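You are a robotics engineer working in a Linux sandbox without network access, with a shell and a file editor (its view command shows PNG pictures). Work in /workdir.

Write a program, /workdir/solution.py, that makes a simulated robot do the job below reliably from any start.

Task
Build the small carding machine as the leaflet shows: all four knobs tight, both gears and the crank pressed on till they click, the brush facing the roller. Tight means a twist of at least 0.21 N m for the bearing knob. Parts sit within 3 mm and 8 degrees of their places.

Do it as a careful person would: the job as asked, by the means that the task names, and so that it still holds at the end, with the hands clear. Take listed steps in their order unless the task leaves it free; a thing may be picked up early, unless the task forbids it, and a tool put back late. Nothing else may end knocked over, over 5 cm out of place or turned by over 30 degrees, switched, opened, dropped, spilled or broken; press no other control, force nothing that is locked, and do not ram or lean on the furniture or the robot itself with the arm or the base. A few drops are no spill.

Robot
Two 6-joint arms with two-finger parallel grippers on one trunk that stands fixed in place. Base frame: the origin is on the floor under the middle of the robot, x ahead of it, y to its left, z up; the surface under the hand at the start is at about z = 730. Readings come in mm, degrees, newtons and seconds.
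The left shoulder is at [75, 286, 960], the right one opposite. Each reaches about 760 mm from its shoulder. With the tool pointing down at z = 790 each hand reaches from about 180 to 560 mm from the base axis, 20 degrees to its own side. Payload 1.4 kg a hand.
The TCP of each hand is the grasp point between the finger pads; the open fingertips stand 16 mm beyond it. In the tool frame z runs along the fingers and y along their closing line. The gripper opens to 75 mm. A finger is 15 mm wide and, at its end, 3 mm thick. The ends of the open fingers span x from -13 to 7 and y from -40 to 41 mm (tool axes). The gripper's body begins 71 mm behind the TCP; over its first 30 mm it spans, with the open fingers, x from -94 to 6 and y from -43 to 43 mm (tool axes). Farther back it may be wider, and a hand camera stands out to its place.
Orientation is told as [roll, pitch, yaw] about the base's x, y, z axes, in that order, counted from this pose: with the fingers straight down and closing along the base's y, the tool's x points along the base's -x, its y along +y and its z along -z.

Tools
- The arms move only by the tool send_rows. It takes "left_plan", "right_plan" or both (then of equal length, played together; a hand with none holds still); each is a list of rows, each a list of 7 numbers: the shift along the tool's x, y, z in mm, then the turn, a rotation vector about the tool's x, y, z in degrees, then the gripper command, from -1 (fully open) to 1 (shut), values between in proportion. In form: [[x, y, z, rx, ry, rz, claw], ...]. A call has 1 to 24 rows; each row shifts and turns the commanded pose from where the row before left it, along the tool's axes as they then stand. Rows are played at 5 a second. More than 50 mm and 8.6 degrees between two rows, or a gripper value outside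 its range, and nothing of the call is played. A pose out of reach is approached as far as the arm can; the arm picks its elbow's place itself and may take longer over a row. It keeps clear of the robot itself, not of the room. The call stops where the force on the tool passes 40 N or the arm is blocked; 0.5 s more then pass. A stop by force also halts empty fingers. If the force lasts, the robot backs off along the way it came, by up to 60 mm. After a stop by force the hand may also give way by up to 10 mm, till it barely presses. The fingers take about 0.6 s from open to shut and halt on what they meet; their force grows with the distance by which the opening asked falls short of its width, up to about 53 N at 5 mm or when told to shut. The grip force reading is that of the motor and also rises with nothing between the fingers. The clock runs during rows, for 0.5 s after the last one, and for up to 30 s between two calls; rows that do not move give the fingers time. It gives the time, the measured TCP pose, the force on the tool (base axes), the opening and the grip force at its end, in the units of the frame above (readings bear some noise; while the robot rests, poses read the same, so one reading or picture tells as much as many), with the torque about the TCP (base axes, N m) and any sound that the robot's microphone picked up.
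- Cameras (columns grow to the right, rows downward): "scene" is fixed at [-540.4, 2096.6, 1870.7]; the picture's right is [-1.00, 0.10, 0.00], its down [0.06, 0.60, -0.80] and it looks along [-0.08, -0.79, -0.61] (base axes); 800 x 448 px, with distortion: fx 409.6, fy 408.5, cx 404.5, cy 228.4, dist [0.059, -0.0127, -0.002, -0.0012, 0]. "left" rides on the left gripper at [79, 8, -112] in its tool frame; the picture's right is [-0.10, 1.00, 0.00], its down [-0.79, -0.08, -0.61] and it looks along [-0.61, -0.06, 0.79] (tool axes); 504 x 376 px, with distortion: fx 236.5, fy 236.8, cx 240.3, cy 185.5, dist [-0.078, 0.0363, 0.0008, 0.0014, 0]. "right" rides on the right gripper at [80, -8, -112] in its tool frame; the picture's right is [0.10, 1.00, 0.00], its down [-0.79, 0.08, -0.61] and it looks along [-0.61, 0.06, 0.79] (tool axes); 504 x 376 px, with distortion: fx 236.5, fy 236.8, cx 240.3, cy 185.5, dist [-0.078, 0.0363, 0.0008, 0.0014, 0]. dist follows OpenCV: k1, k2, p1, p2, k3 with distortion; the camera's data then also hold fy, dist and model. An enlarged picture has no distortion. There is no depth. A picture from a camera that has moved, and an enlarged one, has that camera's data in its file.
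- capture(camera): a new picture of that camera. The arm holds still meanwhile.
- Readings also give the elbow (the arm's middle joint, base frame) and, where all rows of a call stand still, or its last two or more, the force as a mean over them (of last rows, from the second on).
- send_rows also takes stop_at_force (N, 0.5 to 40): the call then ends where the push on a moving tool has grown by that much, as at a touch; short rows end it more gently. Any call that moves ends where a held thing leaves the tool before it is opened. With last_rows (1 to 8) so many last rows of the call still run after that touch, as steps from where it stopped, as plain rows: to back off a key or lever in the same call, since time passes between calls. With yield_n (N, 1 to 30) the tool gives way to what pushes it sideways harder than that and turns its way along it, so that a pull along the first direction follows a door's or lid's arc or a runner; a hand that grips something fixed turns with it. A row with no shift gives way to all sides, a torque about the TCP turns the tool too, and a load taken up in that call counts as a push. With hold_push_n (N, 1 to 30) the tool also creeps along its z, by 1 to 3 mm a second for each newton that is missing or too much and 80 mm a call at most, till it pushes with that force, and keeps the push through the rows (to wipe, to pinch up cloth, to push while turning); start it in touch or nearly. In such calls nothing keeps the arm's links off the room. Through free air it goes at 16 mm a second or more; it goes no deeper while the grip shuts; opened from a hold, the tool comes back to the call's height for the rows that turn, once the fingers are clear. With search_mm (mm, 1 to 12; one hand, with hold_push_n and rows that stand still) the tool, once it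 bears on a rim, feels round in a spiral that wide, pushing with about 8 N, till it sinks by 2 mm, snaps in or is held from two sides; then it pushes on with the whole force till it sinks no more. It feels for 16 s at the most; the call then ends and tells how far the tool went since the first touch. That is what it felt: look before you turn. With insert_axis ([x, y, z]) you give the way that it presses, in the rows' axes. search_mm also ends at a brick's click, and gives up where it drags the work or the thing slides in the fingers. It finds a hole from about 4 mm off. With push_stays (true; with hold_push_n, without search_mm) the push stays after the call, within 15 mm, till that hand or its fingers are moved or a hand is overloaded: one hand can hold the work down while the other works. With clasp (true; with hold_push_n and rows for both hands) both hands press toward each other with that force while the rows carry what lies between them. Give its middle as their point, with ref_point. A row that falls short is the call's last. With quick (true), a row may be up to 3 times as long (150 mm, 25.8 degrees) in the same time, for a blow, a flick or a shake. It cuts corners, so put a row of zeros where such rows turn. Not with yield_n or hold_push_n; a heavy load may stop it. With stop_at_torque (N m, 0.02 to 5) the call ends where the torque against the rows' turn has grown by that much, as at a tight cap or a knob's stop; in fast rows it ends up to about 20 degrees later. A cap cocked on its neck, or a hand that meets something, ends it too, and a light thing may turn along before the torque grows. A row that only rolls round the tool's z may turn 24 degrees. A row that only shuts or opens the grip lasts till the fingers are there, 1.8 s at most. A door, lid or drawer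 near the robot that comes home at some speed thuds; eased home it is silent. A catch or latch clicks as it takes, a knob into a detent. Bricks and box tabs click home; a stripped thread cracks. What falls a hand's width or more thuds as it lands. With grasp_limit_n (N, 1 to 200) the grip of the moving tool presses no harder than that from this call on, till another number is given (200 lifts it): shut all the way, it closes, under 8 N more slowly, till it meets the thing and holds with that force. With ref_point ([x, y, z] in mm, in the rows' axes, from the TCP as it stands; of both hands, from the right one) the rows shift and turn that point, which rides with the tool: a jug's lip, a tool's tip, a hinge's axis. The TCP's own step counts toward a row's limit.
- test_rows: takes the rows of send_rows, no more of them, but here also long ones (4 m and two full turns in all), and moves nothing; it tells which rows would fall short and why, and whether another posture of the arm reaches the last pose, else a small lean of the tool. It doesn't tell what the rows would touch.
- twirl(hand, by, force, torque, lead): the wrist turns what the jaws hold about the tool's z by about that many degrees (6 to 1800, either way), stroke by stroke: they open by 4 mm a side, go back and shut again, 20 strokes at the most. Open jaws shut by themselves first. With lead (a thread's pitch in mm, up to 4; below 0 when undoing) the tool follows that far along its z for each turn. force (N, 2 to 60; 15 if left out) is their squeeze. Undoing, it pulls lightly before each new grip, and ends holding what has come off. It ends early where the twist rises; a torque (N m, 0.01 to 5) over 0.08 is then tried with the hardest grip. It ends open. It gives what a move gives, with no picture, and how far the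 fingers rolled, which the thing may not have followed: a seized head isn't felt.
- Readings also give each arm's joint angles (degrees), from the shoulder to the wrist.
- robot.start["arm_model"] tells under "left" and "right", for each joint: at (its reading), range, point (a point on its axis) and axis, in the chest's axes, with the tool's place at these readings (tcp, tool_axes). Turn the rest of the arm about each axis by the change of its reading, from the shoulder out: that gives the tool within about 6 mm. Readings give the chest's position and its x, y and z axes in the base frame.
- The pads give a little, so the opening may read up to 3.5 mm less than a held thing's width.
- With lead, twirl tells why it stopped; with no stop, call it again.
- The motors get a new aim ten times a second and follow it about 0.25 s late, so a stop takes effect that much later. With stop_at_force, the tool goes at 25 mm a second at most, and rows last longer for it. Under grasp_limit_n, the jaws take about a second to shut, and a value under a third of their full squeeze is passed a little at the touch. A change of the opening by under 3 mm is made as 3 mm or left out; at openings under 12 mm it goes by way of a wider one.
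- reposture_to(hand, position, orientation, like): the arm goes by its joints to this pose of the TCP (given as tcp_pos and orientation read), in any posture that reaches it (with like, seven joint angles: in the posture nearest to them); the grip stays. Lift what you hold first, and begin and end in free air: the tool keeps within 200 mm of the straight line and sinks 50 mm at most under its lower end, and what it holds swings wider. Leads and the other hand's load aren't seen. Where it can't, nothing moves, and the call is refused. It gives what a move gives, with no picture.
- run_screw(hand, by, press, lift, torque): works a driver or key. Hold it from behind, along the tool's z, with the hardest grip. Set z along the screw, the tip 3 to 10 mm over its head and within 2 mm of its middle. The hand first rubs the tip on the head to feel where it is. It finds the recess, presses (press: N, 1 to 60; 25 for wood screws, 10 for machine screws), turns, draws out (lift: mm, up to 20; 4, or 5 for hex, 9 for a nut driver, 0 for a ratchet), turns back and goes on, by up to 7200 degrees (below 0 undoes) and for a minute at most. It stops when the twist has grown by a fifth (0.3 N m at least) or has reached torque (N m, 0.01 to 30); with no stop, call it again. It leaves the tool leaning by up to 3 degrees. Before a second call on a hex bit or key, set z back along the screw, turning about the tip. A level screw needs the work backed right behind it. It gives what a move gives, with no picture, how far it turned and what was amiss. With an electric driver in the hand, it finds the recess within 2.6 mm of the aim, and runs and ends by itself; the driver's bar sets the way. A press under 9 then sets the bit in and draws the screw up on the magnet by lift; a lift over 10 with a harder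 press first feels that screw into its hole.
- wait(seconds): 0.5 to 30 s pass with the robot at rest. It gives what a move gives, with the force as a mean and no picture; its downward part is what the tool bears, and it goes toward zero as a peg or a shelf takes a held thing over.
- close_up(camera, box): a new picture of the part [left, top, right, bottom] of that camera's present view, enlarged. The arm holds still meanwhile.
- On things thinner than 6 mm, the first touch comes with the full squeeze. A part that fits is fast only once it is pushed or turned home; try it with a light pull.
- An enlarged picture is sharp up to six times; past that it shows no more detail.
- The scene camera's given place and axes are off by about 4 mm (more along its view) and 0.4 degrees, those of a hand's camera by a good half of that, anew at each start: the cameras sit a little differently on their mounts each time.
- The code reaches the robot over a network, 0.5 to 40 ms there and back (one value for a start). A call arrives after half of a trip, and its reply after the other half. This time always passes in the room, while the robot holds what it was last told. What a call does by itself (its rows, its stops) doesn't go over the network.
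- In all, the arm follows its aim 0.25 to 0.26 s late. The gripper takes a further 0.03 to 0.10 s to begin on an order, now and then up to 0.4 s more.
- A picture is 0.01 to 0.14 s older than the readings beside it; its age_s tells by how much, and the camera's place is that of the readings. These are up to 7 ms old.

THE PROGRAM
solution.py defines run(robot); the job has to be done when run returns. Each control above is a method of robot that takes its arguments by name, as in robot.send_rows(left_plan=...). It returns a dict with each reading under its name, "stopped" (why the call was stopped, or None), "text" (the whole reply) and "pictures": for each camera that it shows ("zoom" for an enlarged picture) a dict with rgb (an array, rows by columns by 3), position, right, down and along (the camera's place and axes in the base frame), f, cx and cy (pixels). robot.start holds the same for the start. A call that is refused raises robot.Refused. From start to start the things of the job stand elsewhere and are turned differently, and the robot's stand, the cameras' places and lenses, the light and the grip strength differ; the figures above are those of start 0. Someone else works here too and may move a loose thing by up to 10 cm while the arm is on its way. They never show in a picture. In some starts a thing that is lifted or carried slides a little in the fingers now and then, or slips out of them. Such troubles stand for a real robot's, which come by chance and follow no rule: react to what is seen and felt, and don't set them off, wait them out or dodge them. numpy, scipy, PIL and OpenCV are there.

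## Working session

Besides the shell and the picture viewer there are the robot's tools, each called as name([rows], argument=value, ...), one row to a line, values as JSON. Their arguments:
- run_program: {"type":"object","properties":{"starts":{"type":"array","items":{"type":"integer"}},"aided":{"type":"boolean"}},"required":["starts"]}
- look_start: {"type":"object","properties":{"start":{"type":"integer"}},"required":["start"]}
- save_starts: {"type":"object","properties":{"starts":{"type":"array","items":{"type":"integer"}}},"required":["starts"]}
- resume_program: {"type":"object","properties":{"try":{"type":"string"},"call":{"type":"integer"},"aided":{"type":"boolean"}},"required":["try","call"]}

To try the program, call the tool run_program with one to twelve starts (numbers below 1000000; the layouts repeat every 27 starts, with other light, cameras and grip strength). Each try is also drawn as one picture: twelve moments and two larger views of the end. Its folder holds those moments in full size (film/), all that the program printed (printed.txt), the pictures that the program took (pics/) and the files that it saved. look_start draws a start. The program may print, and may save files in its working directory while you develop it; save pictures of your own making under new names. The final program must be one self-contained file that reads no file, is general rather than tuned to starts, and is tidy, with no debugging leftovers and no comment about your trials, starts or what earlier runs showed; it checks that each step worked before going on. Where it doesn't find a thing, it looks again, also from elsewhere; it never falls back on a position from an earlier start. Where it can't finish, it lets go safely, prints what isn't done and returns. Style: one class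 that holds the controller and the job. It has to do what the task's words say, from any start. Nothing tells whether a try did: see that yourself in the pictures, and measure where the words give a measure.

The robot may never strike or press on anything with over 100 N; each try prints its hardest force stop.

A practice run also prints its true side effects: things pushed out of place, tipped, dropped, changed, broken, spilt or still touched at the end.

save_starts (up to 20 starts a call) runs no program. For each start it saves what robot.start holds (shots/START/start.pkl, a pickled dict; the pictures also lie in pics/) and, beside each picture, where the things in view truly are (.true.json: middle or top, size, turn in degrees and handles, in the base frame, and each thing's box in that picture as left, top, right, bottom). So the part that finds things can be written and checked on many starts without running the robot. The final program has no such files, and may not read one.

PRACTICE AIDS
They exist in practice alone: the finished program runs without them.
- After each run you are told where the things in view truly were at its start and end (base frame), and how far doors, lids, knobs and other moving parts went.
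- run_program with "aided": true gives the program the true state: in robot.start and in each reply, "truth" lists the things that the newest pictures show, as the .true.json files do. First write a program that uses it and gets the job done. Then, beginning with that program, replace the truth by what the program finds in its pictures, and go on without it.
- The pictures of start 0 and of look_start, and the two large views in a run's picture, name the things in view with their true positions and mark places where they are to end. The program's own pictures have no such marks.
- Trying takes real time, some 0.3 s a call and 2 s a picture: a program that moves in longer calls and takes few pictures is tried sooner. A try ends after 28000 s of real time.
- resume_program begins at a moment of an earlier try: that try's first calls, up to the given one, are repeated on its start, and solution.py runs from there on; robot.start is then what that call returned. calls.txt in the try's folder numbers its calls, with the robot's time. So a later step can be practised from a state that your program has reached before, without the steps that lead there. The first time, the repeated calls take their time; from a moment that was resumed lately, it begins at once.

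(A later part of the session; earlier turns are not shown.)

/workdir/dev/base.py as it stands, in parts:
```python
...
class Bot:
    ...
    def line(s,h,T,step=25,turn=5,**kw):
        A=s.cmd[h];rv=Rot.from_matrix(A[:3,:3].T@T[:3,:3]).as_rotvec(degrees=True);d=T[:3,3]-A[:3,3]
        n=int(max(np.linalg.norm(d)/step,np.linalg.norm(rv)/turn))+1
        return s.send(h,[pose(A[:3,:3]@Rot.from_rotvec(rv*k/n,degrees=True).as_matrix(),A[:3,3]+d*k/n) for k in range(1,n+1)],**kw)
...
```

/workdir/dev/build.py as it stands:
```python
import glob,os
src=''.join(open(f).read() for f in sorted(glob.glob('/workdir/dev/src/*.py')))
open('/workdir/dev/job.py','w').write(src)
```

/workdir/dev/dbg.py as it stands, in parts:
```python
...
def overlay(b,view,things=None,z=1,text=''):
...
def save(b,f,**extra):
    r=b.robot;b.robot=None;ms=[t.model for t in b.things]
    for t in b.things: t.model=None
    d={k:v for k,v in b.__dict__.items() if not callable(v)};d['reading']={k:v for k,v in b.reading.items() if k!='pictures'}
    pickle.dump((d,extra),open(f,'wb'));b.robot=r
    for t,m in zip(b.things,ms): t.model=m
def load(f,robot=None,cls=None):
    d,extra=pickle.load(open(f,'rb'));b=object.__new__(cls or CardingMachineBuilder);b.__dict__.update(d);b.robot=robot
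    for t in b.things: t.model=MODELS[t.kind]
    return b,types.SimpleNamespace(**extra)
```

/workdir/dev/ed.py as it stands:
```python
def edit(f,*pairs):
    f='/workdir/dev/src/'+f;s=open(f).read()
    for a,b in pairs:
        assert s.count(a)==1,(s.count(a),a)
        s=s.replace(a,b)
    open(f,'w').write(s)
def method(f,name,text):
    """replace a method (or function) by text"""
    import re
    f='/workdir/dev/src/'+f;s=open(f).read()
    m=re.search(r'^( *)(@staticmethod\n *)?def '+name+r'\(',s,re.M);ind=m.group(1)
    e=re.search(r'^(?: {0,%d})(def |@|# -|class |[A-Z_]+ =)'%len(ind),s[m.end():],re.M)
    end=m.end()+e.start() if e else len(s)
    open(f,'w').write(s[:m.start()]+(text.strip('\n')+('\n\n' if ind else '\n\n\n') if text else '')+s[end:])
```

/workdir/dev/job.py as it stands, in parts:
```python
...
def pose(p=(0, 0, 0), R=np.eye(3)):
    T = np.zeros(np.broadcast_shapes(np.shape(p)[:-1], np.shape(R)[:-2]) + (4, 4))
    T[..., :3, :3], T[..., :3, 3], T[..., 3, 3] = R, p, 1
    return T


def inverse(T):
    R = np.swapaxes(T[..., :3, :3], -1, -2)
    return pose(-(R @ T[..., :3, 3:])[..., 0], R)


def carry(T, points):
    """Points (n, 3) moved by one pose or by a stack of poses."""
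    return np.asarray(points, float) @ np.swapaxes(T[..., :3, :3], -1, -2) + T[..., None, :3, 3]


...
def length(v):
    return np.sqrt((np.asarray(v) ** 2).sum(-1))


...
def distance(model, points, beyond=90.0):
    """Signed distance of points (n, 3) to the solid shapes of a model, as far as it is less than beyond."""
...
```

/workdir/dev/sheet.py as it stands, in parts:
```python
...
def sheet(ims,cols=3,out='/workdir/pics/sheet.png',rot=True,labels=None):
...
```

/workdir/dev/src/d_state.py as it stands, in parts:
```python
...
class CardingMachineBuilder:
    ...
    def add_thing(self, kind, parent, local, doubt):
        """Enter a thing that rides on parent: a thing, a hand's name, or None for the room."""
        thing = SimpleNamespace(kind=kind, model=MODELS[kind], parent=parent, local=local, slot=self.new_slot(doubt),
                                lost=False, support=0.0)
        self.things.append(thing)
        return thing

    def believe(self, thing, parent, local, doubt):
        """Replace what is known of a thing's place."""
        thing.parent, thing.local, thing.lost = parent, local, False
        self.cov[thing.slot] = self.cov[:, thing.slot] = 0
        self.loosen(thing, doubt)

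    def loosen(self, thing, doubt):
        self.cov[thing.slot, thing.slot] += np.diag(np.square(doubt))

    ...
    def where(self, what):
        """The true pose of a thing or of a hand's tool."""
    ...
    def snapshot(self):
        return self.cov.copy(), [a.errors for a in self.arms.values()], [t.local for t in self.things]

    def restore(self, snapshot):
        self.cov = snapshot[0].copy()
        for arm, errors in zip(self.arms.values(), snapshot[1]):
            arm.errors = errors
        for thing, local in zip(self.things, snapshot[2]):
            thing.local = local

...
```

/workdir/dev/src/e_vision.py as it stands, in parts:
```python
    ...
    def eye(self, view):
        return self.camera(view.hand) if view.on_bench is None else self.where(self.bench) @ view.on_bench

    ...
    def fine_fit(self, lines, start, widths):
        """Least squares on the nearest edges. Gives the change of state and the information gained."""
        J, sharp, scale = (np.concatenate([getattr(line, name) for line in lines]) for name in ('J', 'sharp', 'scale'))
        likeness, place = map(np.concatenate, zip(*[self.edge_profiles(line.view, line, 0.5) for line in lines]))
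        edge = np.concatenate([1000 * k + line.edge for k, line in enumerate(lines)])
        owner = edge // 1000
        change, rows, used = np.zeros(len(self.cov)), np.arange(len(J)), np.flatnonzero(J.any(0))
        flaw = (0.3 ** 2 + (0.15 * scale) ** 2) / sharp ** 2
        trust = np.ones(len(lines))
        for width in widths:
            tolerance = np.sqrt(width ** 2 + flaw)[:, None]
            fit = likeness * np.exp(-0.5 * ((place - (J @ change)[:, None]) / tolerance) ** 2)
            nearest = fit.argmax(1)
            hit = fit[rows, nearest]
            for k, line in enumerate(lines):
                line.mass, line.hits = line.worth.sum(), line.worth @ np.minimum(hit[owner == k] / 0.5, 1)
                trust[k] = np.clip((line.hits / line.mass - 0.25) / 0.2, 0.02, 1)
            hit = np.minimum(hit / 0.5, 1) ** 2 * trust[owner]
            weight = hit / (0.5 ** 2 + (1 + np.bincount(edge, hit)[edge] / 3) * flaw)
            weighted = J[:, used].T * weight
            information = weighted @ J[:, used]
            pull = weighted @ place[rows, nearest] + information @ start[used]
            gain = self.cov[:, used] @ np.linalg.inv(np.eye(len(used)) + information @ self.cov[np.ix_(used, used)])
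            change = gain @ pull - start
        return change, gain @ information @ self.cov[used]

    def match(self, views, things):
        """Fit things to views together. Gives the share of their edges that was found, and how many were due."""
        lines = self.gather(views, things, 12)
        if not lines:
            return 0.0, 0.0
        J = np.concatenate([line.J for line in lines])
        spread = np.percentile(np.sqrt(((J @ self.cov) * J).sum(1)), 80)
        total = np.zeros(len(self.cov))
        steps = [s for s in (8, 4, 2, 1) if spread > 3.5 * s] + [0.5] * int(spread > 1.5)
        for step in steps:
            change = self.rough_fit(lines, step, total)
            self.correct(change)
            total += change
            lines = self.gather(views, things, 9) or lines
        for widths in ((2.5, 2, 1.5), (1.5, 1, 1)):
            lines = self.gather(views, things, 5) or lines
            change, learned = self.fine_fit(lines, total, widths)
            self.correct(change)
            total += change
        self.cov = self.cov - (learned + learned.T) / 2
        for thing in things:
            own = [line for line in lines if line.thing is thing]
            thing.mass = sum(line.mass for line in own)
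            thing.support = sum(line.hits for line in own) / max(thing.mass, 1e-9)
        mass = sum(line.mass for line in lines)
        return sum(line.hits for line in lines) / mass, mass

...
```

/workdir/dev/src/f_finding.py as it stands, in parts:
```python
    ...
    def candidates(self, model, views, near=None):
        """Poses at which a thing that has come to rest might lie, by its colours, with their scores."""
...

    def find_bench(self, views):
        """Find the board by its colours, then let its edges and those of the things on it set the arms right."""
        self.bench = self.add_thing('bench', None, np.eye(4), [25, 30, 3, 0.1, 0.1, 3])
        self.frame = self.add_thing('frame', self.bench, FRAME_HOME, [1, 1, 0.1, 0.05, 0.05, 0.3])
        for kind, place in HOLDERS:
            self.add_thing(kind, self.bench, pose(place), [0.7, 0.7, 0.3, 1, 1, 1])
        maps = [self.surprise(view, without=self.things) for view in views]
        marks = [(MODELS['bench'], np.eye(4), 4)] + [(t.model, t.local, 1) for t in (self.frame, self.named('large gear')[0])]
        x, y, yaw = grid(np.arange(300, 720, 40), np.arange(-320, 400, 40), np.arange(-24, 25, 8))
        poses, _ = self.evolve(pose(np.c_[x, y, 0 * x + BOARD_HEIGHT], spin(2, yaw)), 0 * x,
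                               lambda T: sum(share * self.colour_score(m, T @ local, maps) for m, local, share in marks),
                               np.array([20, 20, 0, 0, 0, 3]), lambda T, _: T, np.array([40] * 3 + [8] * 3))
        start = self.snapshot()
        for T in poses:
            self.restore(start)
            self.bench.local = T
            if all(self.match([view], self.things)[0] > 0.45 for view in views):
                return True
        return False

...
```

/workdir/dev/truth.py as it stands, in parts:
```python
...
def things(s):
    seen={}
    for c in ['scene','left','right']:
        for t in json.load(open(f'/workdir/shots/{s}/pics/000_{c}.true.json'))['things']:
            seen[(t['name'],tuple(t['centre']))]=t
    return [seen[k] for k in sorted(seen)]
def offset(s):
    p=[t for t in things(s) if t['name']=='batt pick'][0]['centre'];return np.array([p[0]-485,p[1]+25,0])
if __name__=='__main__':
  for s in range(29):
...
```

run_program(starts=[14,15,16,17,18,19,20,21,22,23,25,26])

```text
start 14: the program ran to its end; ended at 53 s after 38 calls; force stops 0; side effects: none; picture: runs/019_start14/film.png
truly, at the start (base frame, mm): feed chute middle [352.0, 242.0, 749.0], turned 149.0 degrees; bearing block middle [445.0, 478.0, 747.0], turned 0.0 degrees; bearing cap middle [554.0, -221.0, 746.0], turned -3.0 degrees; brass washer middle [310.0, 30.0, 749.0], turned -90.0 degrees; brass washer middle [310.0, -20.0, 749.0], turned -90.0 degrees; bearing block middle [499.0, 570.0, 746.0], turned 158.0 degrees; bearing cap middle [371.0, -292.0, 746.0], turned -3.0 degrees; brass washer middle [310.0, -70.0, 749.0], turned -90.0 degrees; brass washer middle [310.0, -120.0, 749.0], turned -90.0 degrees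; large carding roller middle [517.0, 377.0, 798.0], turned -90.0 degrees; small carding roller middle [524.0, -143.0, 768.0], turned -90.0 degrees; packer brush middle [437.0, -17.0, 766.0], turned 88.0 degrees; batt pick middle [385.0, 125.0, 793.0], turned -90.0 degrees; bearing knob middle [305.0, 424.0, 755.0], turned 24.0 degrees; bearing knob middle [362.0, 66.0, 755.0], turned 104.0 degrees; bearing knob middle [453.0, 36.0, 755.0], turned 5.0 degrees
truly, at the end (base frame, mm): feed chute middle [352.0, 242.0, 749.0], turned 149.0 degrees; bearing block middle [445.0, 478.0, 747.0], turned 0.0 degrees; bearing cap middle [554.0, -221.0, 746.0], turned -3.0 degrees; brass washer middle [310.0, 30.0, 749.0], turned -90.0 degrees; brass washer middle [310.0, -20.0, 749.0], turned -90.0 degrees; bearing block middle [499.0, 570.0, 746.0], turned 158.0 degrees; bearing cap middle [371.0, -292.0, 746.0], turned -3.0 degrees; brass washer middle [310.0, -70.0, 749.0], turned -90.0 degrees; brass washer middle [310.0, -120.0, 749.0], turned -90.0 degrees; large carding roller middle [517.0, 377.0, 798.0], turned -90.0 degrees; small carding roller middle [524.0, -143.0, 768.0], turned -90.0 degrees; packer brush middle [437.0, -17.0, 766.0], turned 88.0 degrees; batt pick middle [385.0, 125.0, 793.0], turned -90.0 degrees; bearing knob middle [305.0, 424.0, 755.0], turned 24.0 degrees; bearing knob middle [362.0, 66.0, 755.0], turned 104.0 degrees; bearing knob middle [453.0, 36.0, 755.0], turned 5.0 degrees

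start 15: the program ran to its end; ended at 55 s after 38 calls; force stops 0; side effects: none; picture: runs/019_start15/film.png
truly, at the start (base frame, mm): feed chute middle [385.0, 75.0, 749.0], turned -90.0 degrees; bearing block middle [445.0, 328.0, 747.0], turned 0.0 degrees; bearing cap middle [445.0, -388.0, 746.0], turned 0.0 degrees; brass washer middle [310.0, -120.0, 749.0], turned -90.0 degrees; brass washer middle [310.0, -170.0, 749.0], turned -90.0 degrees; bearing block middle [445.0, 376.0, 747.0], turned 0.0 degrees; bearing cap middle [480.0, -490.0, 739.0], turned 2.0 degrees; brass washer middle [310.0, -220.0, 749.0], turned -90.0 degrees; brass washer middle [310.0, -270.0, 749.0], turned -90.0 degrees; large carding roller middle [517.0, 227.0, 798.0], turned -90.0 degrees; small carding roller middle [524.0, -293.0, 768.0], turned -90.0 degrees; packer brush middle [337.0, -40.0, 756.0], turned 178.0 degrees; batt pick middle [385.0, -25.0, 793.0], turned -90.0 degrees; bearing knob middle [304.0, 150.0, 755.0], turned -156.0 degrees; bearing knob middle [276.0, 243.0, 755.0], turned -128.0 degrees; bearing knob middle [445.0, -169.0, 755.0], turned 157.0 degrees
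truly, at the end (base frame, mm): feed chute middle [385.0, 75.0, 749.0], turned -90.0 degrees; bearing block middle [445.0, 328.0, 747.0], turned 0.0 degrees; bearing cap middle [445.0, -388.0, 746.0], turned 0.0 degrees; brass washer middle [310.0, -120.0, 749.0], turned -90.0 degrees; brass washer middle [310.0, -170.0, 749.0], turned -90.0 degrees; bearing block middle [445.0, 376.0, 747.0], turned 0.0 degrees; bearing cap middle [480.0, -490.0, 739.0], turned 2.0 degrees; brass washer middle [310.0, -220.0, 749.0], turned -90.0 degrees; brass washer middle [310.0, -270.0, 749.0], turned -90.0 degrees; large carding roller middle [517.0, 227.0, 798.0], turned -90.0 degrees; small carding roller middle [524.0, -293.0, 768.0], turned -90.0 degrees; packer brush middle [337.0, -40.0, 756.0], turned 178.0 degrees; batt pick middle [385.0, -25.0, 793.0], turned -90.0 degrees; bearing knob middle [304.0, 150.0, 755.0], turned -156.0 degrees; bearing knob middle [276.0, 243.0, 755.0], turned -128.0 degrees; bearing knob middle [445.0, -169.0, 755.0], turned 157.0 degrees

start 16: the program ran to its end; ended at 52 s after 38 calls; force stops 0; side effects: none; picture: runs/019_start16/film.png
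truly, at the start (base frame, mm): feed chute middle [335.0, 75.0, 749.0], turned -90.0 degrees; bearing block middle [395.0, 328.0, 747.0], turned 0.0 degrees; bearing cap middle [395.0, -388.0, 746.0], turned 0.0 degrees; brass washer middle [260.0, -120.0, 749.0], turned -90.0 degrees; brass washer middle [260.0, -170.0, 749.0], turned -90.0 degrees; bearing block middle [371.0, 424.0, 744.0], turned -171.0 degrees; bearing cap middle [395.0, -436.0, 746.0], turned 0.0 degrees; brass washer middle [260.0, -220.0, 749.0], turned -90.0 degrees; brass washer middle [260.0, -270.0, 749.0], turned -90.0 degrees; large carding roller middle [467.0, 227.0, 798.0], turned -90.0 degrees; small carding roller middle [474.0, -293.0, 768.0], turned -90.0 degrees; packer brush middle [386.0, -120.0, 758.0], turned 70.0 degrees; batt pick middle [335.0, -25.0, 793.0], turned -90.0 degrees; bearing knob middle [410.0, -70.0, 752.0], turned -17.0 degrees; bearing knob middle [247.0, 274.0, 755.0], turned -115.0 degrees; bearing knob middle [214.0, 180.0, 746.0], turned -106.0 degrees
truly, at the end (base frame, mm): feed chute middle [335.0, 75.0, 749.0], turned -90.0 degrees; bearing block middle [395.0, 328.0, 747.0], turned 0.0 degrees; bearing cap middle [395.0, -388.0, 746.0], turned 0.0 degrees; brass washer middle [260.0, -120.0, 749.0], turned -90.0 degrees; brass washer middle [260.0, -170.0, 749.0], turned -90.0 degrees; bearing block middle [371.0, 424.0, 744.0], turned -171.0 degrees; bearing cap middle [395.0, -436.0, 746.0], turned 0.0 degrees; brass washer middle [260.0, -220.0, 749.0], turned -90.0 degrees; brass washer middle [260.0, -270.0, 749.0], turned -90.0 degrees; large carding roller middle [467.0, 227.0, 798.0], turned -90.0 degrees; small carding roller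 middle [474.0, -293.0, 768.0], turned -90.0 degrees; packer brush middle [386.0, -120.0, 758.0], turned 70.0 degrees; batt pick middle [335.0, -25.0, 793.0], turned -90.0 degrees; bearing knob middle [410.0, -70.0, 752.0], turned -17.0 degrees; bearing knob middle [247.0, 274.0, 755.0], turned -115.0 degrees; bearing knob middle [214.0, 180.0, 746.0], turned -106.0 degrees

start 17: the program ran to its end; ended at 55 s after 38 calls; force stops 0; side effects: none; picture: runs/019_start17/film.png
truly, at the start (base frame, mm): feed chute middle [414.0, 220.0, 749.0], turned -52.0 degrees; bearing block middle [534.0, 583.0, 739.0], turned 176.0 degrees; bearing cap middle [494.0, -334.0, 739.0], turned 0.0 degrees; brass washer middle [310.0, 30.0, 749.0], turned -90.0 degrees; brass washer middle [310.0, -20.0, 749.0], turned -90.0 degrees; bearing block middle [445.0, 526.0, 747.0], turned 0.0 degrees; bearing cap middle [439.0, -210.0, 746.0], turned -5.0 degrees; brass washer middle [310.0, -70.0, 749.0], turned -90.0 degrees; brass washer middle [310.0, -120.0, 749.0], turned -90.0 degrees; large carding roller middle [517.0, 377.0, 798.0], turned -90.0 degrees; small carding roller middle [524.0, -143.0, 768.0], turned -90.0 degrees; packer brush middle [421.0, -43.0, 756.0], turned -53.0 degrees; batt pick middle [385.0, 125.0, 793.0], turned -90.0 degrees; bearing knob middle [306.0, 180.0, 755.0], turned 42.0 degrees; bearing knob middle [449.0, 107.0, 755.0], turned -148.0 degrees; bearing knob middle [373.0, 67.0, 755.0], turned 88.0 degrees
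truly, at the end (base frame, mm): feed chute middle [414.0, 220.0, 749.0], turned -52.0 degrees; bearing block middle [534.0, 583.0, 739.0], turned 176.0 degrees; bearing cap middle [494.0, -334.0, 739.0], turned 0.0 degrees; brass washer middle [310.0, 30.0, 749.0], turned -90.0 degrees; brass washer middle [310.0, -20.0, 749.0], turned -90.0 degrees; bearing block middle [445.0, 526.0, 747.0], turned 0.0 degrees; bearing cap middle [439.0, -210.0, 746.0], turned -5.0 degrees; brass washer middle [310.0, -70.0, 749.0], turned -90.0 degrees; brass washer middle [310.0, -120.0, 749.0], turned -90.0 degrees; large carding roller middle [517.0, 377.0, 798.0], turned -90.0 degrees; small carding roller middle [524.0, -143.0, 768.0], turned -90.0 degrees; packer brush middle [421.0, -43.0, 756.0], turned -53.0 degrees; batt pick middle [385.0, 125.0, 793.0], turned -90.0 degrees; bearing knob middle [306.0, 180.0, 755.0], turned 42.0 degrees; bearing knob middle [449.0, 107.0, 755.0], turned -148.0 degrees; bearing knob middle [373.0, 67.0, 755.0], turned 88.0 degrees

start 18: the program ran to its end; ended at 57 s after 40 calls; force stops 0; side effects: none; picture: runs/019_start18/film.png
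truly, at the start (base frame, mm): feed chute middle [527.0, 253.0, 749.0], turned 17.0 degrees; bearing block middle [595.0, 478.0, 747.0], turned 0.0 degrees; bearing cap middle [595.0, -238.0, 746.0], turned 0.0 degrees; brass washer middle [460.0, 30.0, 749.0], turned -90.0 degrees; brass washer middle [460.0, -20.0, 749.0], turned -90.0 degrees; bearing block middle [547.0, 535.0, 747.0], turned 179.0 degrees; bearing cap middle [551.0, -333.0, 744.0], turned 12.0 degrees; brass washer middle [460.0, -70.0, 749.0], turned -90.0 degrees; brass washer middle [460.0, -120.0, 749.0], turned -90.0 degrees; large carding roller middle [667.0, 377.0, 798.0], turned -90.0 degrees; small carding roller middle [674.0, -143.0, 768.0], turned -90.0 degrees; packer brush middle [486.0, 77.0, 758.0], turned -31.0 degrees; batt pick middle [535.0, 125.0, 793.0], turned -90.0 degrees; bearing knob middle [562.0, 45.0, 752.0], turned 61.0 degrees; bearing knob middle [448.0, 372.0, 755.0], turned -30.0 degrees; bearing knob middle [413.0, 218.0, 746.0], turned 19.0 degrees
truly, at the end (base frame, mm): feed chute middle [527.0, 253.0, 749.0], turned 17.0 degrees; bearing block middle [595.0, 478.0, 747.0], turned 0.0 degrees; bearing cap middle [595.0, -238.0, 746.0], turned 0.0 degrees; brass washer middle [460.0, 30.0, 749.0], turned -90.0 degrees; brass washer middle [460.0, -20.0, 749.0], turned -90.0 degrees; bearing block middle [547.0, 535.0, 747.0], turned 179.0 degrees; bearing cap middle [551.0, -333.0, 744.0], turned 12.0 degrees; brass washer middle [460.0, -70.0, 749.0], turned -90.0 degrees; brass washer middle [460.0, -120.0, 749.0], turned -90.0 degrees; large carding roller middle [667.0, 377.0, 798.0], turned -90.0 degrees; small carding roller middle [674.0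, -143.0, 768.0], turned -90.0 degrees; packer brush middle [486.0, 77.0, 758.0], turned -31.0 degrees; batt pick middle [535.0, 125.0, 793.0], turned -90.0 degrees; bearing knob middle [562.0, 45.0, 752.0], turned 61.0 degrees; bearing knob middle [448.0, 372.0, 755.0], turned -30.0 degrees; bearing knob middle [413.0, 218.0, 746.0], turned 19.0 degrees

start 19: the program ran to its end; ended at 57 s after 38 calls; force stops 0; side effects: none; picture: runs/019_start19/film.png
truly, at the start (base frame, mm): feed chute middle [435.0, 275.0, 749.0], turned -90.0 degrees; bearing block middle [495.0, 528.0, 747.0], turned 0.0 degrees; bearing cap middle [495.0, -188.0, 746.0], turned 0.0 degrees; brass washer middle [360.0, 80.0, 749.0], turned -90.0 degrees; brass washer middle [360.0, 30.0, 749.0], turned -90.0 degrees; bearing block middle [586.0, 571.0, 747.0], turned 2.0 degrees; bearing cap middle [577.0, -250.0, 746.0], turned 170.0 degrees; brass washer middle [360.0, -20.0, 749.0], turned -90.0 degrees; brass washer middle [360.0, -70.0, 749.0], turned -90.0 degrees; large carding roller middle [567.0, 428.0, 798.0], turned -90.0 degrees; small carding roller middle [574.0, -92.0, 768.0], turned -90.0 degrees; packer brush middle [436.0, 103.0, 756.0], turned 86.0 degrees; batt pick middle [435.0, 175.0, 793.0], turned -90.0 degrees; bearing knob middle [383.0, 458.0, 755.0], turned -79.0 degrees; bearing knob middle [475.0, 180.0, 755.0], turned -10.0 degrees; bearing knob middle [474.0, -26.0, 755.0], turned 45.0 degrees
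truly, at the end (base frame, mm): feed chute middle [435.0, 275.0, 749.0], turned -90.0 degrees; bearing block middle [495.0, 528.0, 747.0], turned 0.0 degrees; bearing cap middle [495.0, -188.0, 746.0], turned 0.0 degrees; brass washer middle [360.0, 80.0, 749.0], turned -90.0 degrees; brass washer middle [360.0, 30.0, 749.0], turned -90.0 degrees; bearing block middle [586.0, 571.0, 747.0], turned 2.0 degrees; bearing cap middle [577.0, -250.0, 746.0], turned 170.0 degrees; brass washer middle [360.0, -20.0, 749.0], turned -90.0 degrees; brass washer middle [360.0, -70.0, 749.0], turned -90.0 degrees; large carding roller middle [567.0, 428.0, 798.0], turned -90.0 degrees; small carding roller middle [574.0, -92.0, 768.0], turned -90.0 degrees; packer brush middle [436.0, 103.0, 756.0], turned 86.0 degrees; batt pick middle [435.0, 175.0, 793.0], turned -90.0 degrees; bearing knob middle [383.0, 458.0, 755.0], turned -79.0 degrees; bearing knob middle [475.0, 180.0, 755.0], turned -10.0 degrees; bearing knob middle [474.0, -26.0, 755.0], turned 45.0 degrees

start 20: the program ran to its end; ended at 57 s after 38 calls; force stops 0; side effects: none; picture: runs/019_start20/film.png
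truly, at the start (base frame, mm): feed chute middle [485.0, 125.0, 749.0], turned -90.0 degrees; bearing block middle [545.0, 378.0, 747.0], turned 0.0 degrees; bearing cap middle [545.0, -338.0, 746.0], turned 0.0 degrees; brass washer middle [410.0, -70.0, 749.0], turned -90.0 degrees; brass washer middle [410.0, -120.0, 749.0], turned -90.0 degrees; bearing block middle [614.0, 458.0, 747.0], turned 13.0 degrees; bearing cap middle [622.0, -439.0, 739.0], turned 180.0 degrees; brass washer middle [410.0, -170.0, 749.0], turned -90.0 degrees; brass washer middle [410.0, -220.0, 749.0], turned -90.0 degrees; large carding roller middle [617.0, 277.0, 798.0], turned -90.0 degrees; small carding roller middle [624.0, -243.0, 768.0], turned -90.0 degrees; packer brush middle [526.0, -132.0, 766.0], turned -84.0 degrees; batt pick middle [485.0, 25.0, 793.0], turned -90.0 degrees; bearing knob middle [366.0, 167.0, 746.0], turned 103.0 degrees; bearing knob middle [547.0, 80.0, 755.0], turned 72.0 degrees; bearing knob middle [412.0, 249.0, 755.0], turned 38.0 degrees
truly, at the end (base frame, mm): feed chute middle [485.0, 125.0, 749.0], turned -90.0 degrees; bearing block middle [545.0, 378.0, 747.0], turned 0.0 degrees; bearing cap middle [545.0, -338.0, 746.0], turned 0.0 degrees; brass washer middle [410.0, -70.0, 749.0], turned -90.0 degrees; brass washer middle [410.0, -120.0, 749.0], turned -90.0 degrees; bearing block middle [614.0, 458.0, 747.0], turned 13.0 degrees; bearing cap middle [622.0, -439.0, 739.0], turned 180.0 degrees; brass washer middle [410.0, -170.0, 749.0], turned -90.0 degrees; brass washer middle [410.0, -220.0, 749.0], turned -90.0 degrees; large carding roller middle [617.0, 277.0, 798.0], turned -90.0 degrees; small carding roller middle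 [624.0, -243.0, 768.0], turned -90.0 degrees; packer brush middle [526.0, -132.0, 766.0], turned -84.0 degrees; batt pick middle [485.0, 25.0, 793.0], turned -90.0 degrees; bearing knob middle [366.0, 167.0, 746.0], turned 103.0 degrees; bearing knob middle [547.0, 80.0, 755.0], turned 72.0 degrees; bearing knob middle [412.0, 249.0, 755.0], turned 38.0 degrees

start 21: the program ran to its end; ended at 58 s after 38 calls; force stops 0; side effects: none; picture: runs/019_start21/film.png
truly, at the start (base frame, mm): feed chute middle [401.0, 259.0, 749.0], turned -1.0 degrees; bearing block middle [445.0, 478.0, 747.0], turned 0.0 degrees; bearing cap middle [445.0, -238.0, 746.0], turned 0.0 degrees; brass washer middle [310.0, 30.0, 749.0], turned -90.0 degrees; brass washer middle [310.0, -20.0, 749.0], turned -90.0 degrees; bearing block middle [477.0, 519.0, 747.0], turned -178.0 degrees; bearing cap middle [445.0, -286.0, 746.0], turned 0.0 degrees; brass washer middle [310.0, -70.0, 749.0], turned -90.0 degrees; brass washer middle [310.0, -120.0, 749.0], turned -90.0 degrees; large carding roller middle [517.0, 377.0, 798.0], turned -90.0 degrees; small carding roller middle [524.0, -143.0, 768.0], turned -90.0 degrees; packer brush middle [378.0, 23.0, 777.0], turned -18.0 degrees; batt pick middle [385.0, 125.0, 793.0], turned -90.0 degrees; bearing knob middle [293.0, 387.0, 755.0], turned -11.0 degrees; bearing knob middle [434.0, -70.0, 755.0], turned -58.0 degrees; bearing knob middle [263.0, -43.0, 746.0], turned 178.0 degrees
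truly, at the end (base frame, mm): feed chute middle [401.0, 259.0, 749.0], turned -1.0 degrees; bearing block middle [445.0, 478.0, 747.0], turned 0.0 degrees; bearing cap middle [445.0, -238.0, 746.0], turned 0.0 degrees; brass washer middle [310.0, 30.0, 749.0], turned -90.0 degrees; brass washer middle [310.0, -20.0, 749.0], turned -90.0 degrees; bearing block middle [477.0, 519.0, 747.0], turned -178.0 degrees; bearing cap middle [445.0, -286.0, 746.0], turned 0.0 degrees; brass washer middle [310.0, -70.0, 749.0], turned -90.0 degrees; brass washer middle [310.0, -120.0, 749.0], turned -90.0 degrees; large carding roller middle [517.0, 377.0, 798.0], turned -90.0 degrees; small carding roller middle [524.0, -143.0, 768.0], turned -90.0 degrees; packer brush middle [378.0, 23.0, 777.0], turned -18.0 degrees; batt pick middle [385.0, 125.0, 793.0], turned -90.0 degrees; bearing knob middle [293.0, 387.0, 755.0], turned -11.0 degrees; bearing knob middle [434.0, -70.0, 755.0], turned -58.0 degrees; bearing knob middle [263.0, -43.0, 746.0], turned 178.0 degrees

start 22: the program ran to its end; ended at 55 s after 38 calls; force stops 0; side effects: none; picture: runs/019_start22/film.png
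truly, at the start (base frame, mm): feed chute middle [314.0, 145.0, 749.0], turned -2.0 degrees; bearing block middle [395.0, 378.0, 747.0], turned 0.0 degrees; bearing cap middle [395.0, -338.0, 746.0], turned 0.0 degrees; brass washer middle [260.0, -70.0, 749.0], turned -90.0 degrees; brass washer middle [260.0, -120.0, 749.0], turned -90.0 degrees; bearing block middle [374.0, 474.0, 744.0], turned 171.0 degrees; bearing cap middle [395.0, -386.0, 746.0], turned 0.0 degrees; brass washer middle [260.0, -170.0, 749.0], turned -90.0 degrees; brass washer middle [260.0, -220.0, 749.0], turned -90.0 degrees; large carding roller middle [467.0, 277.0, 798.0], turned -90.0 degrees; small carding roller middle [474.0, -243.0, 768.0], turned -90.0 degrees; packer brush middle [335.0, -93.0, 777.0], turned -90.0 degrees; batt pick middle [335.0, 25.0, 793.0], turned -90.0 degrees; bearing knob middle [264.0, 246.0, 755.0], turned -121.0 degrees; bearing knob middle [353.0, -23.0, 755.0], turned 92.0 degrees; bearing knob middle [210.0, -129.0, 746.0], turned 163.0 degrees
truly, at the end (base frame, mm): feed chute middle [314.0, 145.0, 749.0], turned -2.0 degrees; bearing block middle [395.0, 378.0, 747.0], turned 0.0 degrees; bearing cap middle [395.0, -338.0, 746.0], turned 0.0 degrees; brass washer middle [260.0, -70.0, 749.0], turned -90.0 degrees; brass washer middle [260.0, -120.0, 749.0], turned -90.0 degrees; bearing block middle [374.0, 474.0, 744.0], turned 171.0 degrees; bearing cap middle [395.0, -386.0, 746.0], turned 0.0 degrees; brass washer middle [260.0, -170.0, 749.0], turned -90.0 degrees; brass washer middle [260.0, -220.0, 749.0], turned -90.0 degrees; large carding roller middle [467.0, 277.0, 798.0], turned -90.0 degrees; small carding roller middle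 [474.0, -243.0, 768.0], turned -90.0 degrees; packer brush middle [335.0, -93.0, 777.0], turned -90.0 degrees; batt pick middle [335.0, 25.0, 793.0], turned -90.0 degrees; bearing knob middle [264.0, 246.0, 755.0], turned -121.0 degrees; bearing knob middle [353.0, -23.0, 755.0], turned 92.0 degrees; bearing knob middle [210.0, -129.0, 746.0], turned 163.0 degrees

start 23: the program ran to its end; ended at 52 s after 38 calls; force stops 0; side effects: none; picture: runs/019_start23/film.png
truly, at the start (base frame, mm): feed chute middle [335.0, 75.0, 749.0], turned -90.0 degrees; bearing block middle [395.0, 328.0, 747.0], turned 0.0 degrees; bearing cap middle [395.0, -388.0, 746.0], turned 0.0 degrees; brass washer middle [260.0, -120.0, 749.0], turned -90.0 degrees; brass washer middle [260.0, -170.0, 749.0], turned -90.0 degrees; bearing block middle [434.0, 420.0, 746.0], turned -159.0 degrees; bearing cap middle [335.0, -447.0, 746.0], turned 170.0 degrees; brass washer middle [260.0, -220.0, 749.0], turned -90.0 degrees; brass washer middle [260.0, -270.0, 749.0], turned -90.0 degrees; large carding roller middle [467.0, 227.0, 798.0], turned -90.0 degrees; small carding roller middle [474.0, -293.0, 768.0], turned -90.0 degrees; packer brush middle [358.0, -194.0, 767.0], turned -20.0 degrees; batt pick middle [335.0, -25.0, 793.0], turned -90.0 degrees; bearing knob middle [209.0, 202.0, 746.0], turned -54.0 degrees; bearing knob middle [270.0, 220.0, 755.0], turned -74.0 degrees; bearing knob middle [383.0, -229.0, 755.0], turned 157.0 degrees
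truly, at the end (base frame, mm): feed chute middle [335.0, 75.0, 749.0], turned -90.0 degrees; bearing block middle [395.0, 328.0, 747.0], turned 0.0 degrees; bearing cap middle [395.0, -388.0, 746.0], turned 0.0 degrees; brass washer middle [260.0, -120.0, 749.0], turned -90.0 degrees; brass washer middle [260.0, -170.0, 749.0], turned -90.0 degrees; bearing block middle [434.0, 420.0, 746.0], turned -159.0 degrees; bearing cap middle [335.0, -447.0, 746.0], turned 170.0 degrees; brass washer middle [260.0, -220.0, 749.0], turned -90.0 degrees; brass washer middle [260.0, -270.0, 749.0], turned -90.0 degrees; large carding roller middle [467.0, 227.0, 798.0], turned -90.0 degrees; small carding roller middle [474.0, -293.0, 768.0], turned -90.0 degrees; packer brush middle [358.0, -194.0, 767.0], turned -20.0 degrees; batt pick middle [335.0, -25.0, 793.0], turned -90.0 degrees; bearing knob middle [209.0, 202.0, 746.0], turned -54.0 degrees; bearing knob middle [270.0, 220.0, 755.0], turned -74.0 degrees; bearing knob middle [383.0, -229.0, 755.0], turned 157.0 degrees

start 25: the program ran to its end; ended at 57 s after 39 calls; force stops 0; side effects: none; picture: runs/019_start25/film.png
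truly, at the start (base frame, mm): feed chute middle [252.0, 55.0, 749.0], turned 13.0 degrees; bearing block middle [395.0, 428.0, 747.0], turned 0.0 degrees; bearing cap middle [395.0, -288.0, 746.0], turned 0.0 degrees; brass washer middle [260.0, -20.0, 749.0], turned -90.0 degrees; brass washer middle [260.0, -70.0, 749.0], turned -90.0 degrees; bearing block middle [315.0, 505.0, 747.0], turned 177.0 degrees; bearing cap middle [395.0, -336.0, 746.0], turned 0.0 degrees; brass washer middle [260.0, -120.0, 749.0], turned -90.0 degrees; brass washer middle [260.0, -170.0, 749.0], turned -90.0 degrees; large carding roller middle [467.0, 328.0, 798.0], turned -90.0 degrees; small carding roller middle [474.0, -192.0, 768.0], turned -90.0 degrees; packer brush middle [335.0, -43.0, 777.0], turned -90.0 degrees; batt pick middle [335.0, 75.0, 793.0], turned -90.0 degrees; bearing knob middle [386.0, 126.0, 755.0], turned -133.0 degrees; bearing knob middle [398.0, -103.0, 755.0], turned 107.0 degrees; bearing knob middle [392.0, -3.0, 755.0], turned -4.0 degrees
truly, at the end (base frame, mm): feed chute middle [252.0, 55.0, 749.0], turned 13.0 degrees; bearing block middle [395.0, 428.0, 747.0], turned 0.0 degrees; bearing cap middle [395.0, -288.0, 746.0], turned 0.0 degrees; brass washer middle [260.0, -20.0, 749.0], turned -90.0 degrees; brass washer middle [260.0, -70.0, 749.0], turned -90.0 degrees; bearing block middle [315.0, 505.0, 747.0], turned 177.0 degrees; bearing cap middle [395.0, -336.0, 746.0], turned 0.0 degrees; brass washer middle [260.0, -120.0, 749.0], turned -90.0 degrees; brass washer middle [260.0, -170.0, 749.0], turned -90.0 degrees; large carding roller middle [467.0, 328.0, 798.0], turned -90.0 degrees; small carding roller middle [474.0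, -192.0, 768.0], turned -90.0 degrees; packer brush middle [335.0, -43.0, 777.0], turned -90.0 degrees; batt pick middle [335.0, 75.0, 793.0], turned -90.0 degrees; bearing knob middle [386.0, 126.0, 755.0], turned -133.0 degrees; bearing knob middle [398.0, -103.0, 755.0], turned 107.0 degrees; bearing knob middle [392.0, -3.0, 755.0], turned -4.0 degrees

start 26: the program ran to its end; ended at 56 s after 39 calls; force stops 0; side effects: none; picture: runs/019_start26/film.png
truly, at the start (base frame, mm): feed chute middle [355.0, 208.0, 749.0], turned -10.0 degrees; bearing block middle [478.0, 479.0, 747.0], turned 1.0 degrees; bearing cap middle [315.0, -324.0, 746.0], turned 86.0 degrees; brass washer middle [260.0, 30.0, 749.0], turned -90.0 degrees; brass washer middle [260.0, -20.0, 749.0], turned -90.0 degrees; bearing block middle [393.0, 578.0, 738.0], turned -3.0 degrees; bearing cap middle [479.0, -323.0, 745.0], turned -168.0 degrees; brass washer middle [260.0, -70.0, 749.0], turned -90.0 degrees; brass washer middle [260.0, -120.0, 749.0], turned -90.0 degrees; large carding roller middle [467.0, 377.0, 798.0], turned -90.0 degrees; small carding roller middle [474.0, -143.0, 768.0], turned -90.0 degrees; packer brush middle [388.0, 85.0, 766.0], turned 20.0 degrees; batt pick middle [335.0, 125.0, 793.0], turned -90.0 degrees; bearing knob middle [227.0, 102.0, 755.0], turned 96.0 degrees; bearing knob middle [399.0, 28.0, 755.0], turned -43.0 degrees; bearing knob middle [216.0, 173.0, 746.0], turned 31.0 degrees
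truly, at the end (base frame, mm): feed chute middle [355.0, 208.0, 749.0], turned -10.0 degrees; bearing block middle [478.0, 479.0, 747.0], turned 1.0 degrees; bearing cap middle [315.0, -324.0, 746.0], turned 86.0 degrees; brass washer middle [260.0, 30.0, 749.0], turned -90.0 degrees; brass washer middle [260.0, -20.0, 749.0], turned -90.0 degrees; bearing block middle [393.0, 578.0, 738.0], turned -3.0 degrees; bearing cap middle [479.0, -323.0, 745.0], turned -168.0 degrees; brass washer middle [260.0, -70.0, 749.0], turned -90.0 degrees; brass washer middle [260.0, -120.0, 749.0], turned -90.0 degrees; large carding roller middle [467.0, 377.0, 798.0], turned -90.0 degrees; small carding roller middle [474.0, -143.0, 768.0], turned -90.0 degrees; packer brush middle [388.0, 85.0, 766.0], turned 20.0 degrees; batt pick middle [335.0, 125.0, 793.0], turned -90.0 degrees; bearing knob middle [227.0, 102.0, 755.0], turned 96.0 degrees; bearing knob middle [399.0, 28.0, 755.0], turned -43.0 degrees; bearing knob middle [216.0, 173.0, 746.0], turned 31.0 degrees
```

```bash
cd /workdir/dev; cat > e1.py <<'E'
from ed import *
edit('e_vision.py',("""            for k, line in enumerate(lines):
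                line.mass, line.hits = line.worth.sum(), line.worth @ np.minimum(hit[owner == k] / 0.5, 1)
""","""            for k, line in enumerate(lines):
                found = np.minimum(hit[owner == k] / 0.5, 1)
                line.mass, line.hits = line.worth.sum(), line.worth @ found
                line.evidence = (line.worth / (1 + np.bincount(line.edge)[line.edge] / 8)) @ (found - 0.4)
"""),("""            thing.support = sum(line.hits for line in own) / max(thing.mass, 1e-9)
""","""            thing.support = sum(line.hits for line in own) / max(thing.mass, 1e-9)
            thing.evidence = sum(line.evidence for line in own)
"""))
edit('d_state.py',("lost=False, support=0.0)","lost=False, support=0.0, mass=0.0, evidence=0.0)"))
edit('f_finding.py',("    def find_bench(self, views):",'''    def try_pose(self, thing, T, views, doubt):
        """Fit a thing to views from a guess. Gives the evidence for it, its support and the state reached."""
        before = self.snapshot()
        self.believe(thing, thing.parent, inverse(self.where(thing.parent)) @ T, doubt)
        thing.support = thing.evidence = 0.0
        self.match(views, [thing])
        trial = SimpleNamespace(evidence=thing.evidence, support=thing.support, pose=self.where(thing), state=self.snapshot())
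        self.restore(before)
        return trial

    def best_guise(self, thing, trial, views):
        """The best of a fit and of the fits of the thing's other guises at the same place."""
        centre = pose(thing.model.centre)
        doubt = [1.5, 1.5, 1.0, *np.minimum(200 / np.abs(trial.pose[:3, :3]) @ [1, 1, 1], 3)]
        others = [self.try_pose(thing, trial.pose @ centre @ pose(R=R) @ inverse(centre), views, [1.5, 1.5, 1, 3, 3, 1])
                  for R in thing.model.guises[1:]]
        return max([trial] + others, key=lambda t: t.evidence)

    def find(self, thing, views, near=None):
        """Search kept views for a thing that lies loose somewhere."""
        model, tried, trials = thing.model, [], []
        thing.lost, thing.parent = True, self.bench
        poses, scores = self.candidates(model, views, near)
        size = length(model.extent)
        for T, score in zip(poses, scores):
            if score < max(0.15, 0.5 * scores[0]) or len(tried) == 4:
                break
            if all(distance(model, carry(inverse(other) @ T, model.hull)).max() > 7 for other in tried):
                tried.append(T)
                trial = self.try_pose(thing, T, views, [4, 4, 1.5, 7, 7, min(10, 400 / size)])
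                trial.evidence += 5 * score
                trial.score = score
                trials += [trial] if trial.support > 0.42 else []
        thing.lost = not trials
        self.trials = trials
        if trials:
            best = max(trials, key=lambda t: t.evidence)
            best.evidence -= 5 * best.score
            best = self.best_guise(thing, best, views)
            self.restore(best.state)
            self.loosen(thing, [1, 1, 0.5, 1, 1, 0.5])
            thing.support = best.support
        return not thing.lost

    def find_bench(self, views):'''))
edit('f_finding.py',("        doubt = [1.5, 1.5, 1.0, *np.minimum(200 / np.abs(trial.pose[:3, :3]) @ [1, 1, 1], 3)]\n",""))
E
python3 e1.py; python3 build.py; cat > t3.py <<'E'
from dbg import *
from truth import offset,things
import glob
NAME={'block':'bearing block','cap':'bearing cap','chute':'feed chute','knob':'bearing knob','brush':'packer brush'}
def do(s,rounds=(0,),show=False):
    f=glob.glob(f'/workdir/runs/01[789]_start{s}/survey.pkl')
    if not f: return
    b,x=load(f[0]);b.bench.local
    vs=[v for v in x.views if v.round in rounds]
    for v in x.views: v.rgb=(v.rgb*b.arms[v.hand].gain).astype(np.float32)
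    tr=things(s);o=offset(s)+[540,-30,739];out=f'{s:2d}';t0=time.time()
    for k in ['chute','brush','block','block','cap','cap']+['knob']*4:
        t=b.add_thing(k,b.bench,np.eye(4),[1]*6);ok=b.find(t,vs)
        if not ok: out+=f' | {k} NONE';continue
        c=carry(t.local,[t.model.centre])[0];tilt=np.degrees(np.arccos(t.local[2,2]))
        m=min([q for q in tr if q['name']==NAME[k]],key=lambda q:length(q['centre']-o-c));e=length(m['centre']-o-c)
        bad=(e>3 or abs(tilt-m.get('tilt',0))>6) and not(k=='knob' and e>40 and t.support>.55)
        out+=f' | {k[:2]} {t.support:.2f}'+(f' !!e{e:.0f} t{tilt:.0f}/{m.get("tilt",0):.0f}' if bad else '')
    print(out,'%.0fs'%(time.time()-t0),flush=True)
    if show: sheet([overlay(b,v,b.things[12:]) for v in vs],4,rot=False)
    save(b,f'/workdir/dev/st/found{s}.pkl',views=x.views if False else None)
    return b,x.views
if __name__=='__main__':
    os.makedirs('st',exist_ok=True)
    a=eval(sys.argv[1])
    for s in a: do(s,eval(sys.argv[2]),len(a)==1)
E
export OMP_NUM_THREADS=1; python3 t3.py "range(0,27,2)" "(0,)" > o1 & python3 t3.py "range(1,27,2)" "(0,)" > o2; wait; cat o1 o2
```

```text
 0 | ch 0.90 | br 0.74 | bl 0.75 | bl 0.57 !!e709 t4/0 | ca 0.87 | ca 0.83 !!e1 t164/18 | kn 0.66 | knob NONE | knob NONE | knob NONE 19s
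 2 | ch 0.78 | br 0.78 !!e3 t128/128 | bl 0.74 | bl 0.69 | ca 0.92 | ca 0.64 | kn 0.79 | kn 0.76 | kn 0.74 | knob NONE 19s
 4 | ch 0.69 | br 0.68 | bl 0.72 | bl 0.74 | ca 0.94 !!e1 t178/0 | ca 0.71 !!e1 t174/8 | kn 0.78 | knob NONE | knob NONE | knob NONE 18s
 6 | ch 0.69 | br 0.65 | bl 0.71 | bl 0.74 | ca 0.89 !!e1 t179/0 | ca 0.48 !!e329 t92/0 | kn 0.72 !!e4 t1/0 | kn 0.80 | kn 0.71 !!e7 t15/0 | knob NONE 18s
 8 | ch 0.61 | br 0.61 | bl 0.75 | bl 0.76 | ca 0.70 !!e1 t179/0 | ca 0.65 !!e1 t179/0 | kn 0.84 | kn 0.45 !!e528 t52/0 | knob NONE | knob NONE 23s
10 | ch 0.56 | br 0.65 | bl 0.73 !!e717 t176/0 | block NONE | ca 0.95 !!e1 t179/0 | ca 0.87 !!e0 t170/12 | knob NONE | knob NONE | knob NONE | knob NONE 21s
12 | ch 0.62 | br 0.74 | bl 0.57 | block NONE | ca 0.93 !!e1 t179/0 | ca 0.72 !!e1 t175/6 | kn 0.82 | kn 0.83 | knob NONE | knob NONE 19s
14 | ch 0.76 | br 0.48 | bl 0.76 | bl 0.84 | ca 0.69 !!e1 t179/0 | ca 0.66 !!e0 t179/0 | kn 0.82 | kn 0.81 | kn 0.75 | kn 0.81 23s
16 | ch 0.66 | br 0.63 | bl 0.75 | bl 0.60 !!e16 t13/13 | ca 0.83 !!e0 t179/0 | ca 0.87 !!e1 t178/0 | kn 0.81 | kn 0.64 | knob NONE | knob NONE 21s
18 | chute NONE | br 0.69 | bl 0.59 !!e974 t112/0 | bl 0.70 | ca 0.91 !!e1 t179/0 | ca 0.75 !!e0 t170/11 | kn 0.77 | kn 0.88 | knob NONE | knob NONE 20s
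20 | ch 0.82 | br 0.64 | bl 0.83 | bl 0.83 | ca 0.67 !!e1 t178/0 | ca 0.77 !!e20 t81/90 | kn 0.83 | kn 0.75 | knob NONE | knob NONE 24s
22 | ch 0.74 | brush NONE | bl 0.73 | bl 0.82 | ca 0.91 !!e1 t179/0 | ca 0.95 !!e1 t179/0 | knob NONE | kn 0.60 !!e6 t175/0 | knob NONE | knob NONE 18s
26 | ch 0.74 | br 0.57 | bl 0.64 | bl 0.63 | ca 0.83 !!e0 t177/4 | ca 0.84 !!e1 t168/15 | kn 0.77 | knob NONE | knob NONE | kn 0.75 20s
 1 | ch 0.69 | br 0.66 | bl 0.74 | block NONE | ca 0.71 !!e0 t178/0 | ca 0.63 !!e1 t178/0 | knob NONE | kn 0.79 | knob NONE | knob NONE 20s
 3 | ch 0.63 | br 0.76 | bl 0.85 !!e1 t178/0 | bl 0.59 !!e740 t175/0 | ca 0.91 !!e1 t178/0 | ca 0.93 !!e3 t3/0 | knob NONE | knob NONE | knob NONE | knob NONE 21s
 5 | ch 0.61 | br 0.69 | bl 0.81 !!e4 t96/0 | bl 0.51 !!e84 t93/0 | ca 0.91 !!e1 t179/0 | ca 0.86 !!e2 t179/0 | kn 0.83 | kn 0.77 | knob NONE | knob NONE 18s
 7 | ch 0.65 | brush NONE | bl 0.72 | bl 0.96 !!e0 t163/18 | ca 0.89 !!e1 t180/0 | ca 0.81 !!e1 t179/0 | kn 0.86 | knob NONE | knob NONE | kn 0.87 19s
 9 | ch 0.70 | br 0.72 | bl 0.77 | bl 0.87 | ca 0.92 !!e1 t178/0 | ca 0.82 !!e2 t179/0 | kn 0.64 | knob NONE | knob NONE | knob NONE 18s
11 | ch 0.78 | brush NONE | bl 0.85 !!e0 t179/0 | bl 0.96 !!e1 t179/0 | ca 0.96 !!e1 t178/0 | ca 0.92 !!e1 t178/0 | knob NONE | knob NONE | knob NONE | knob NONE 19s
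15 | chute NONE | br 0.58 | bl 0.65 !!e716 t4/0 | bl 0.56 !!e365 t98/0 | ca 0.82 !!e0 t178/0 | ca 0.74 | kn 0.79 | kn 0.66 !!e3 t4/0 | knob NONE | knob NONE 18s
17 | ch 0.62 | br 0.75 | bl 0.57 | bl 0.51 !!e737 t1/0 | ca 0.73 !!e1 t170/0 | ca 0.73 !!e1 t170/0 | kn 0.82 | kn 0.84 | kn 0.78 | knob NONE 21s
19 | ch 0.78 | br 0.65 | bl 0.83 !!e1 t180/0 | bl 0.94 !!e2 t179/0 | ca 0.70 !!e0 t177/0 | ca 0.70 !!e0 t177/0 | kn 0.79 | kn 0.86 | kn 0.85 | kn 0.81 26s
21 | ch 0.75 | br 0.65 | bl 0.66 | bl 0.71 | ca 0.69 !!e0 t179/0 | ca 0.73 !!e0 t178/0 | kn 0.77 | kn 0.70 | knob NONE | knob NONE 22s
23 | ch 0.69 | br 0.64 | bl 0.77 | bl 0.68 !!e717 t2/0 | ca 0.90 !!e1 t179/0 | ca 0.92 | knob NONE | kn 0.81 | knob NONE | knob NONE 19s
25 | ch 0.69 | br 0.51 !!e21 t93/0 | bl 0.64 !!e11 t1/0 | bl 0.49 !!e648 t67/0 | ca 0.89 !!e1 t179/0 | ca 0.83 !!e1 t180/0 | kn 0.80 | kn 0.78 | knob NONE | knob NONE 20s
```

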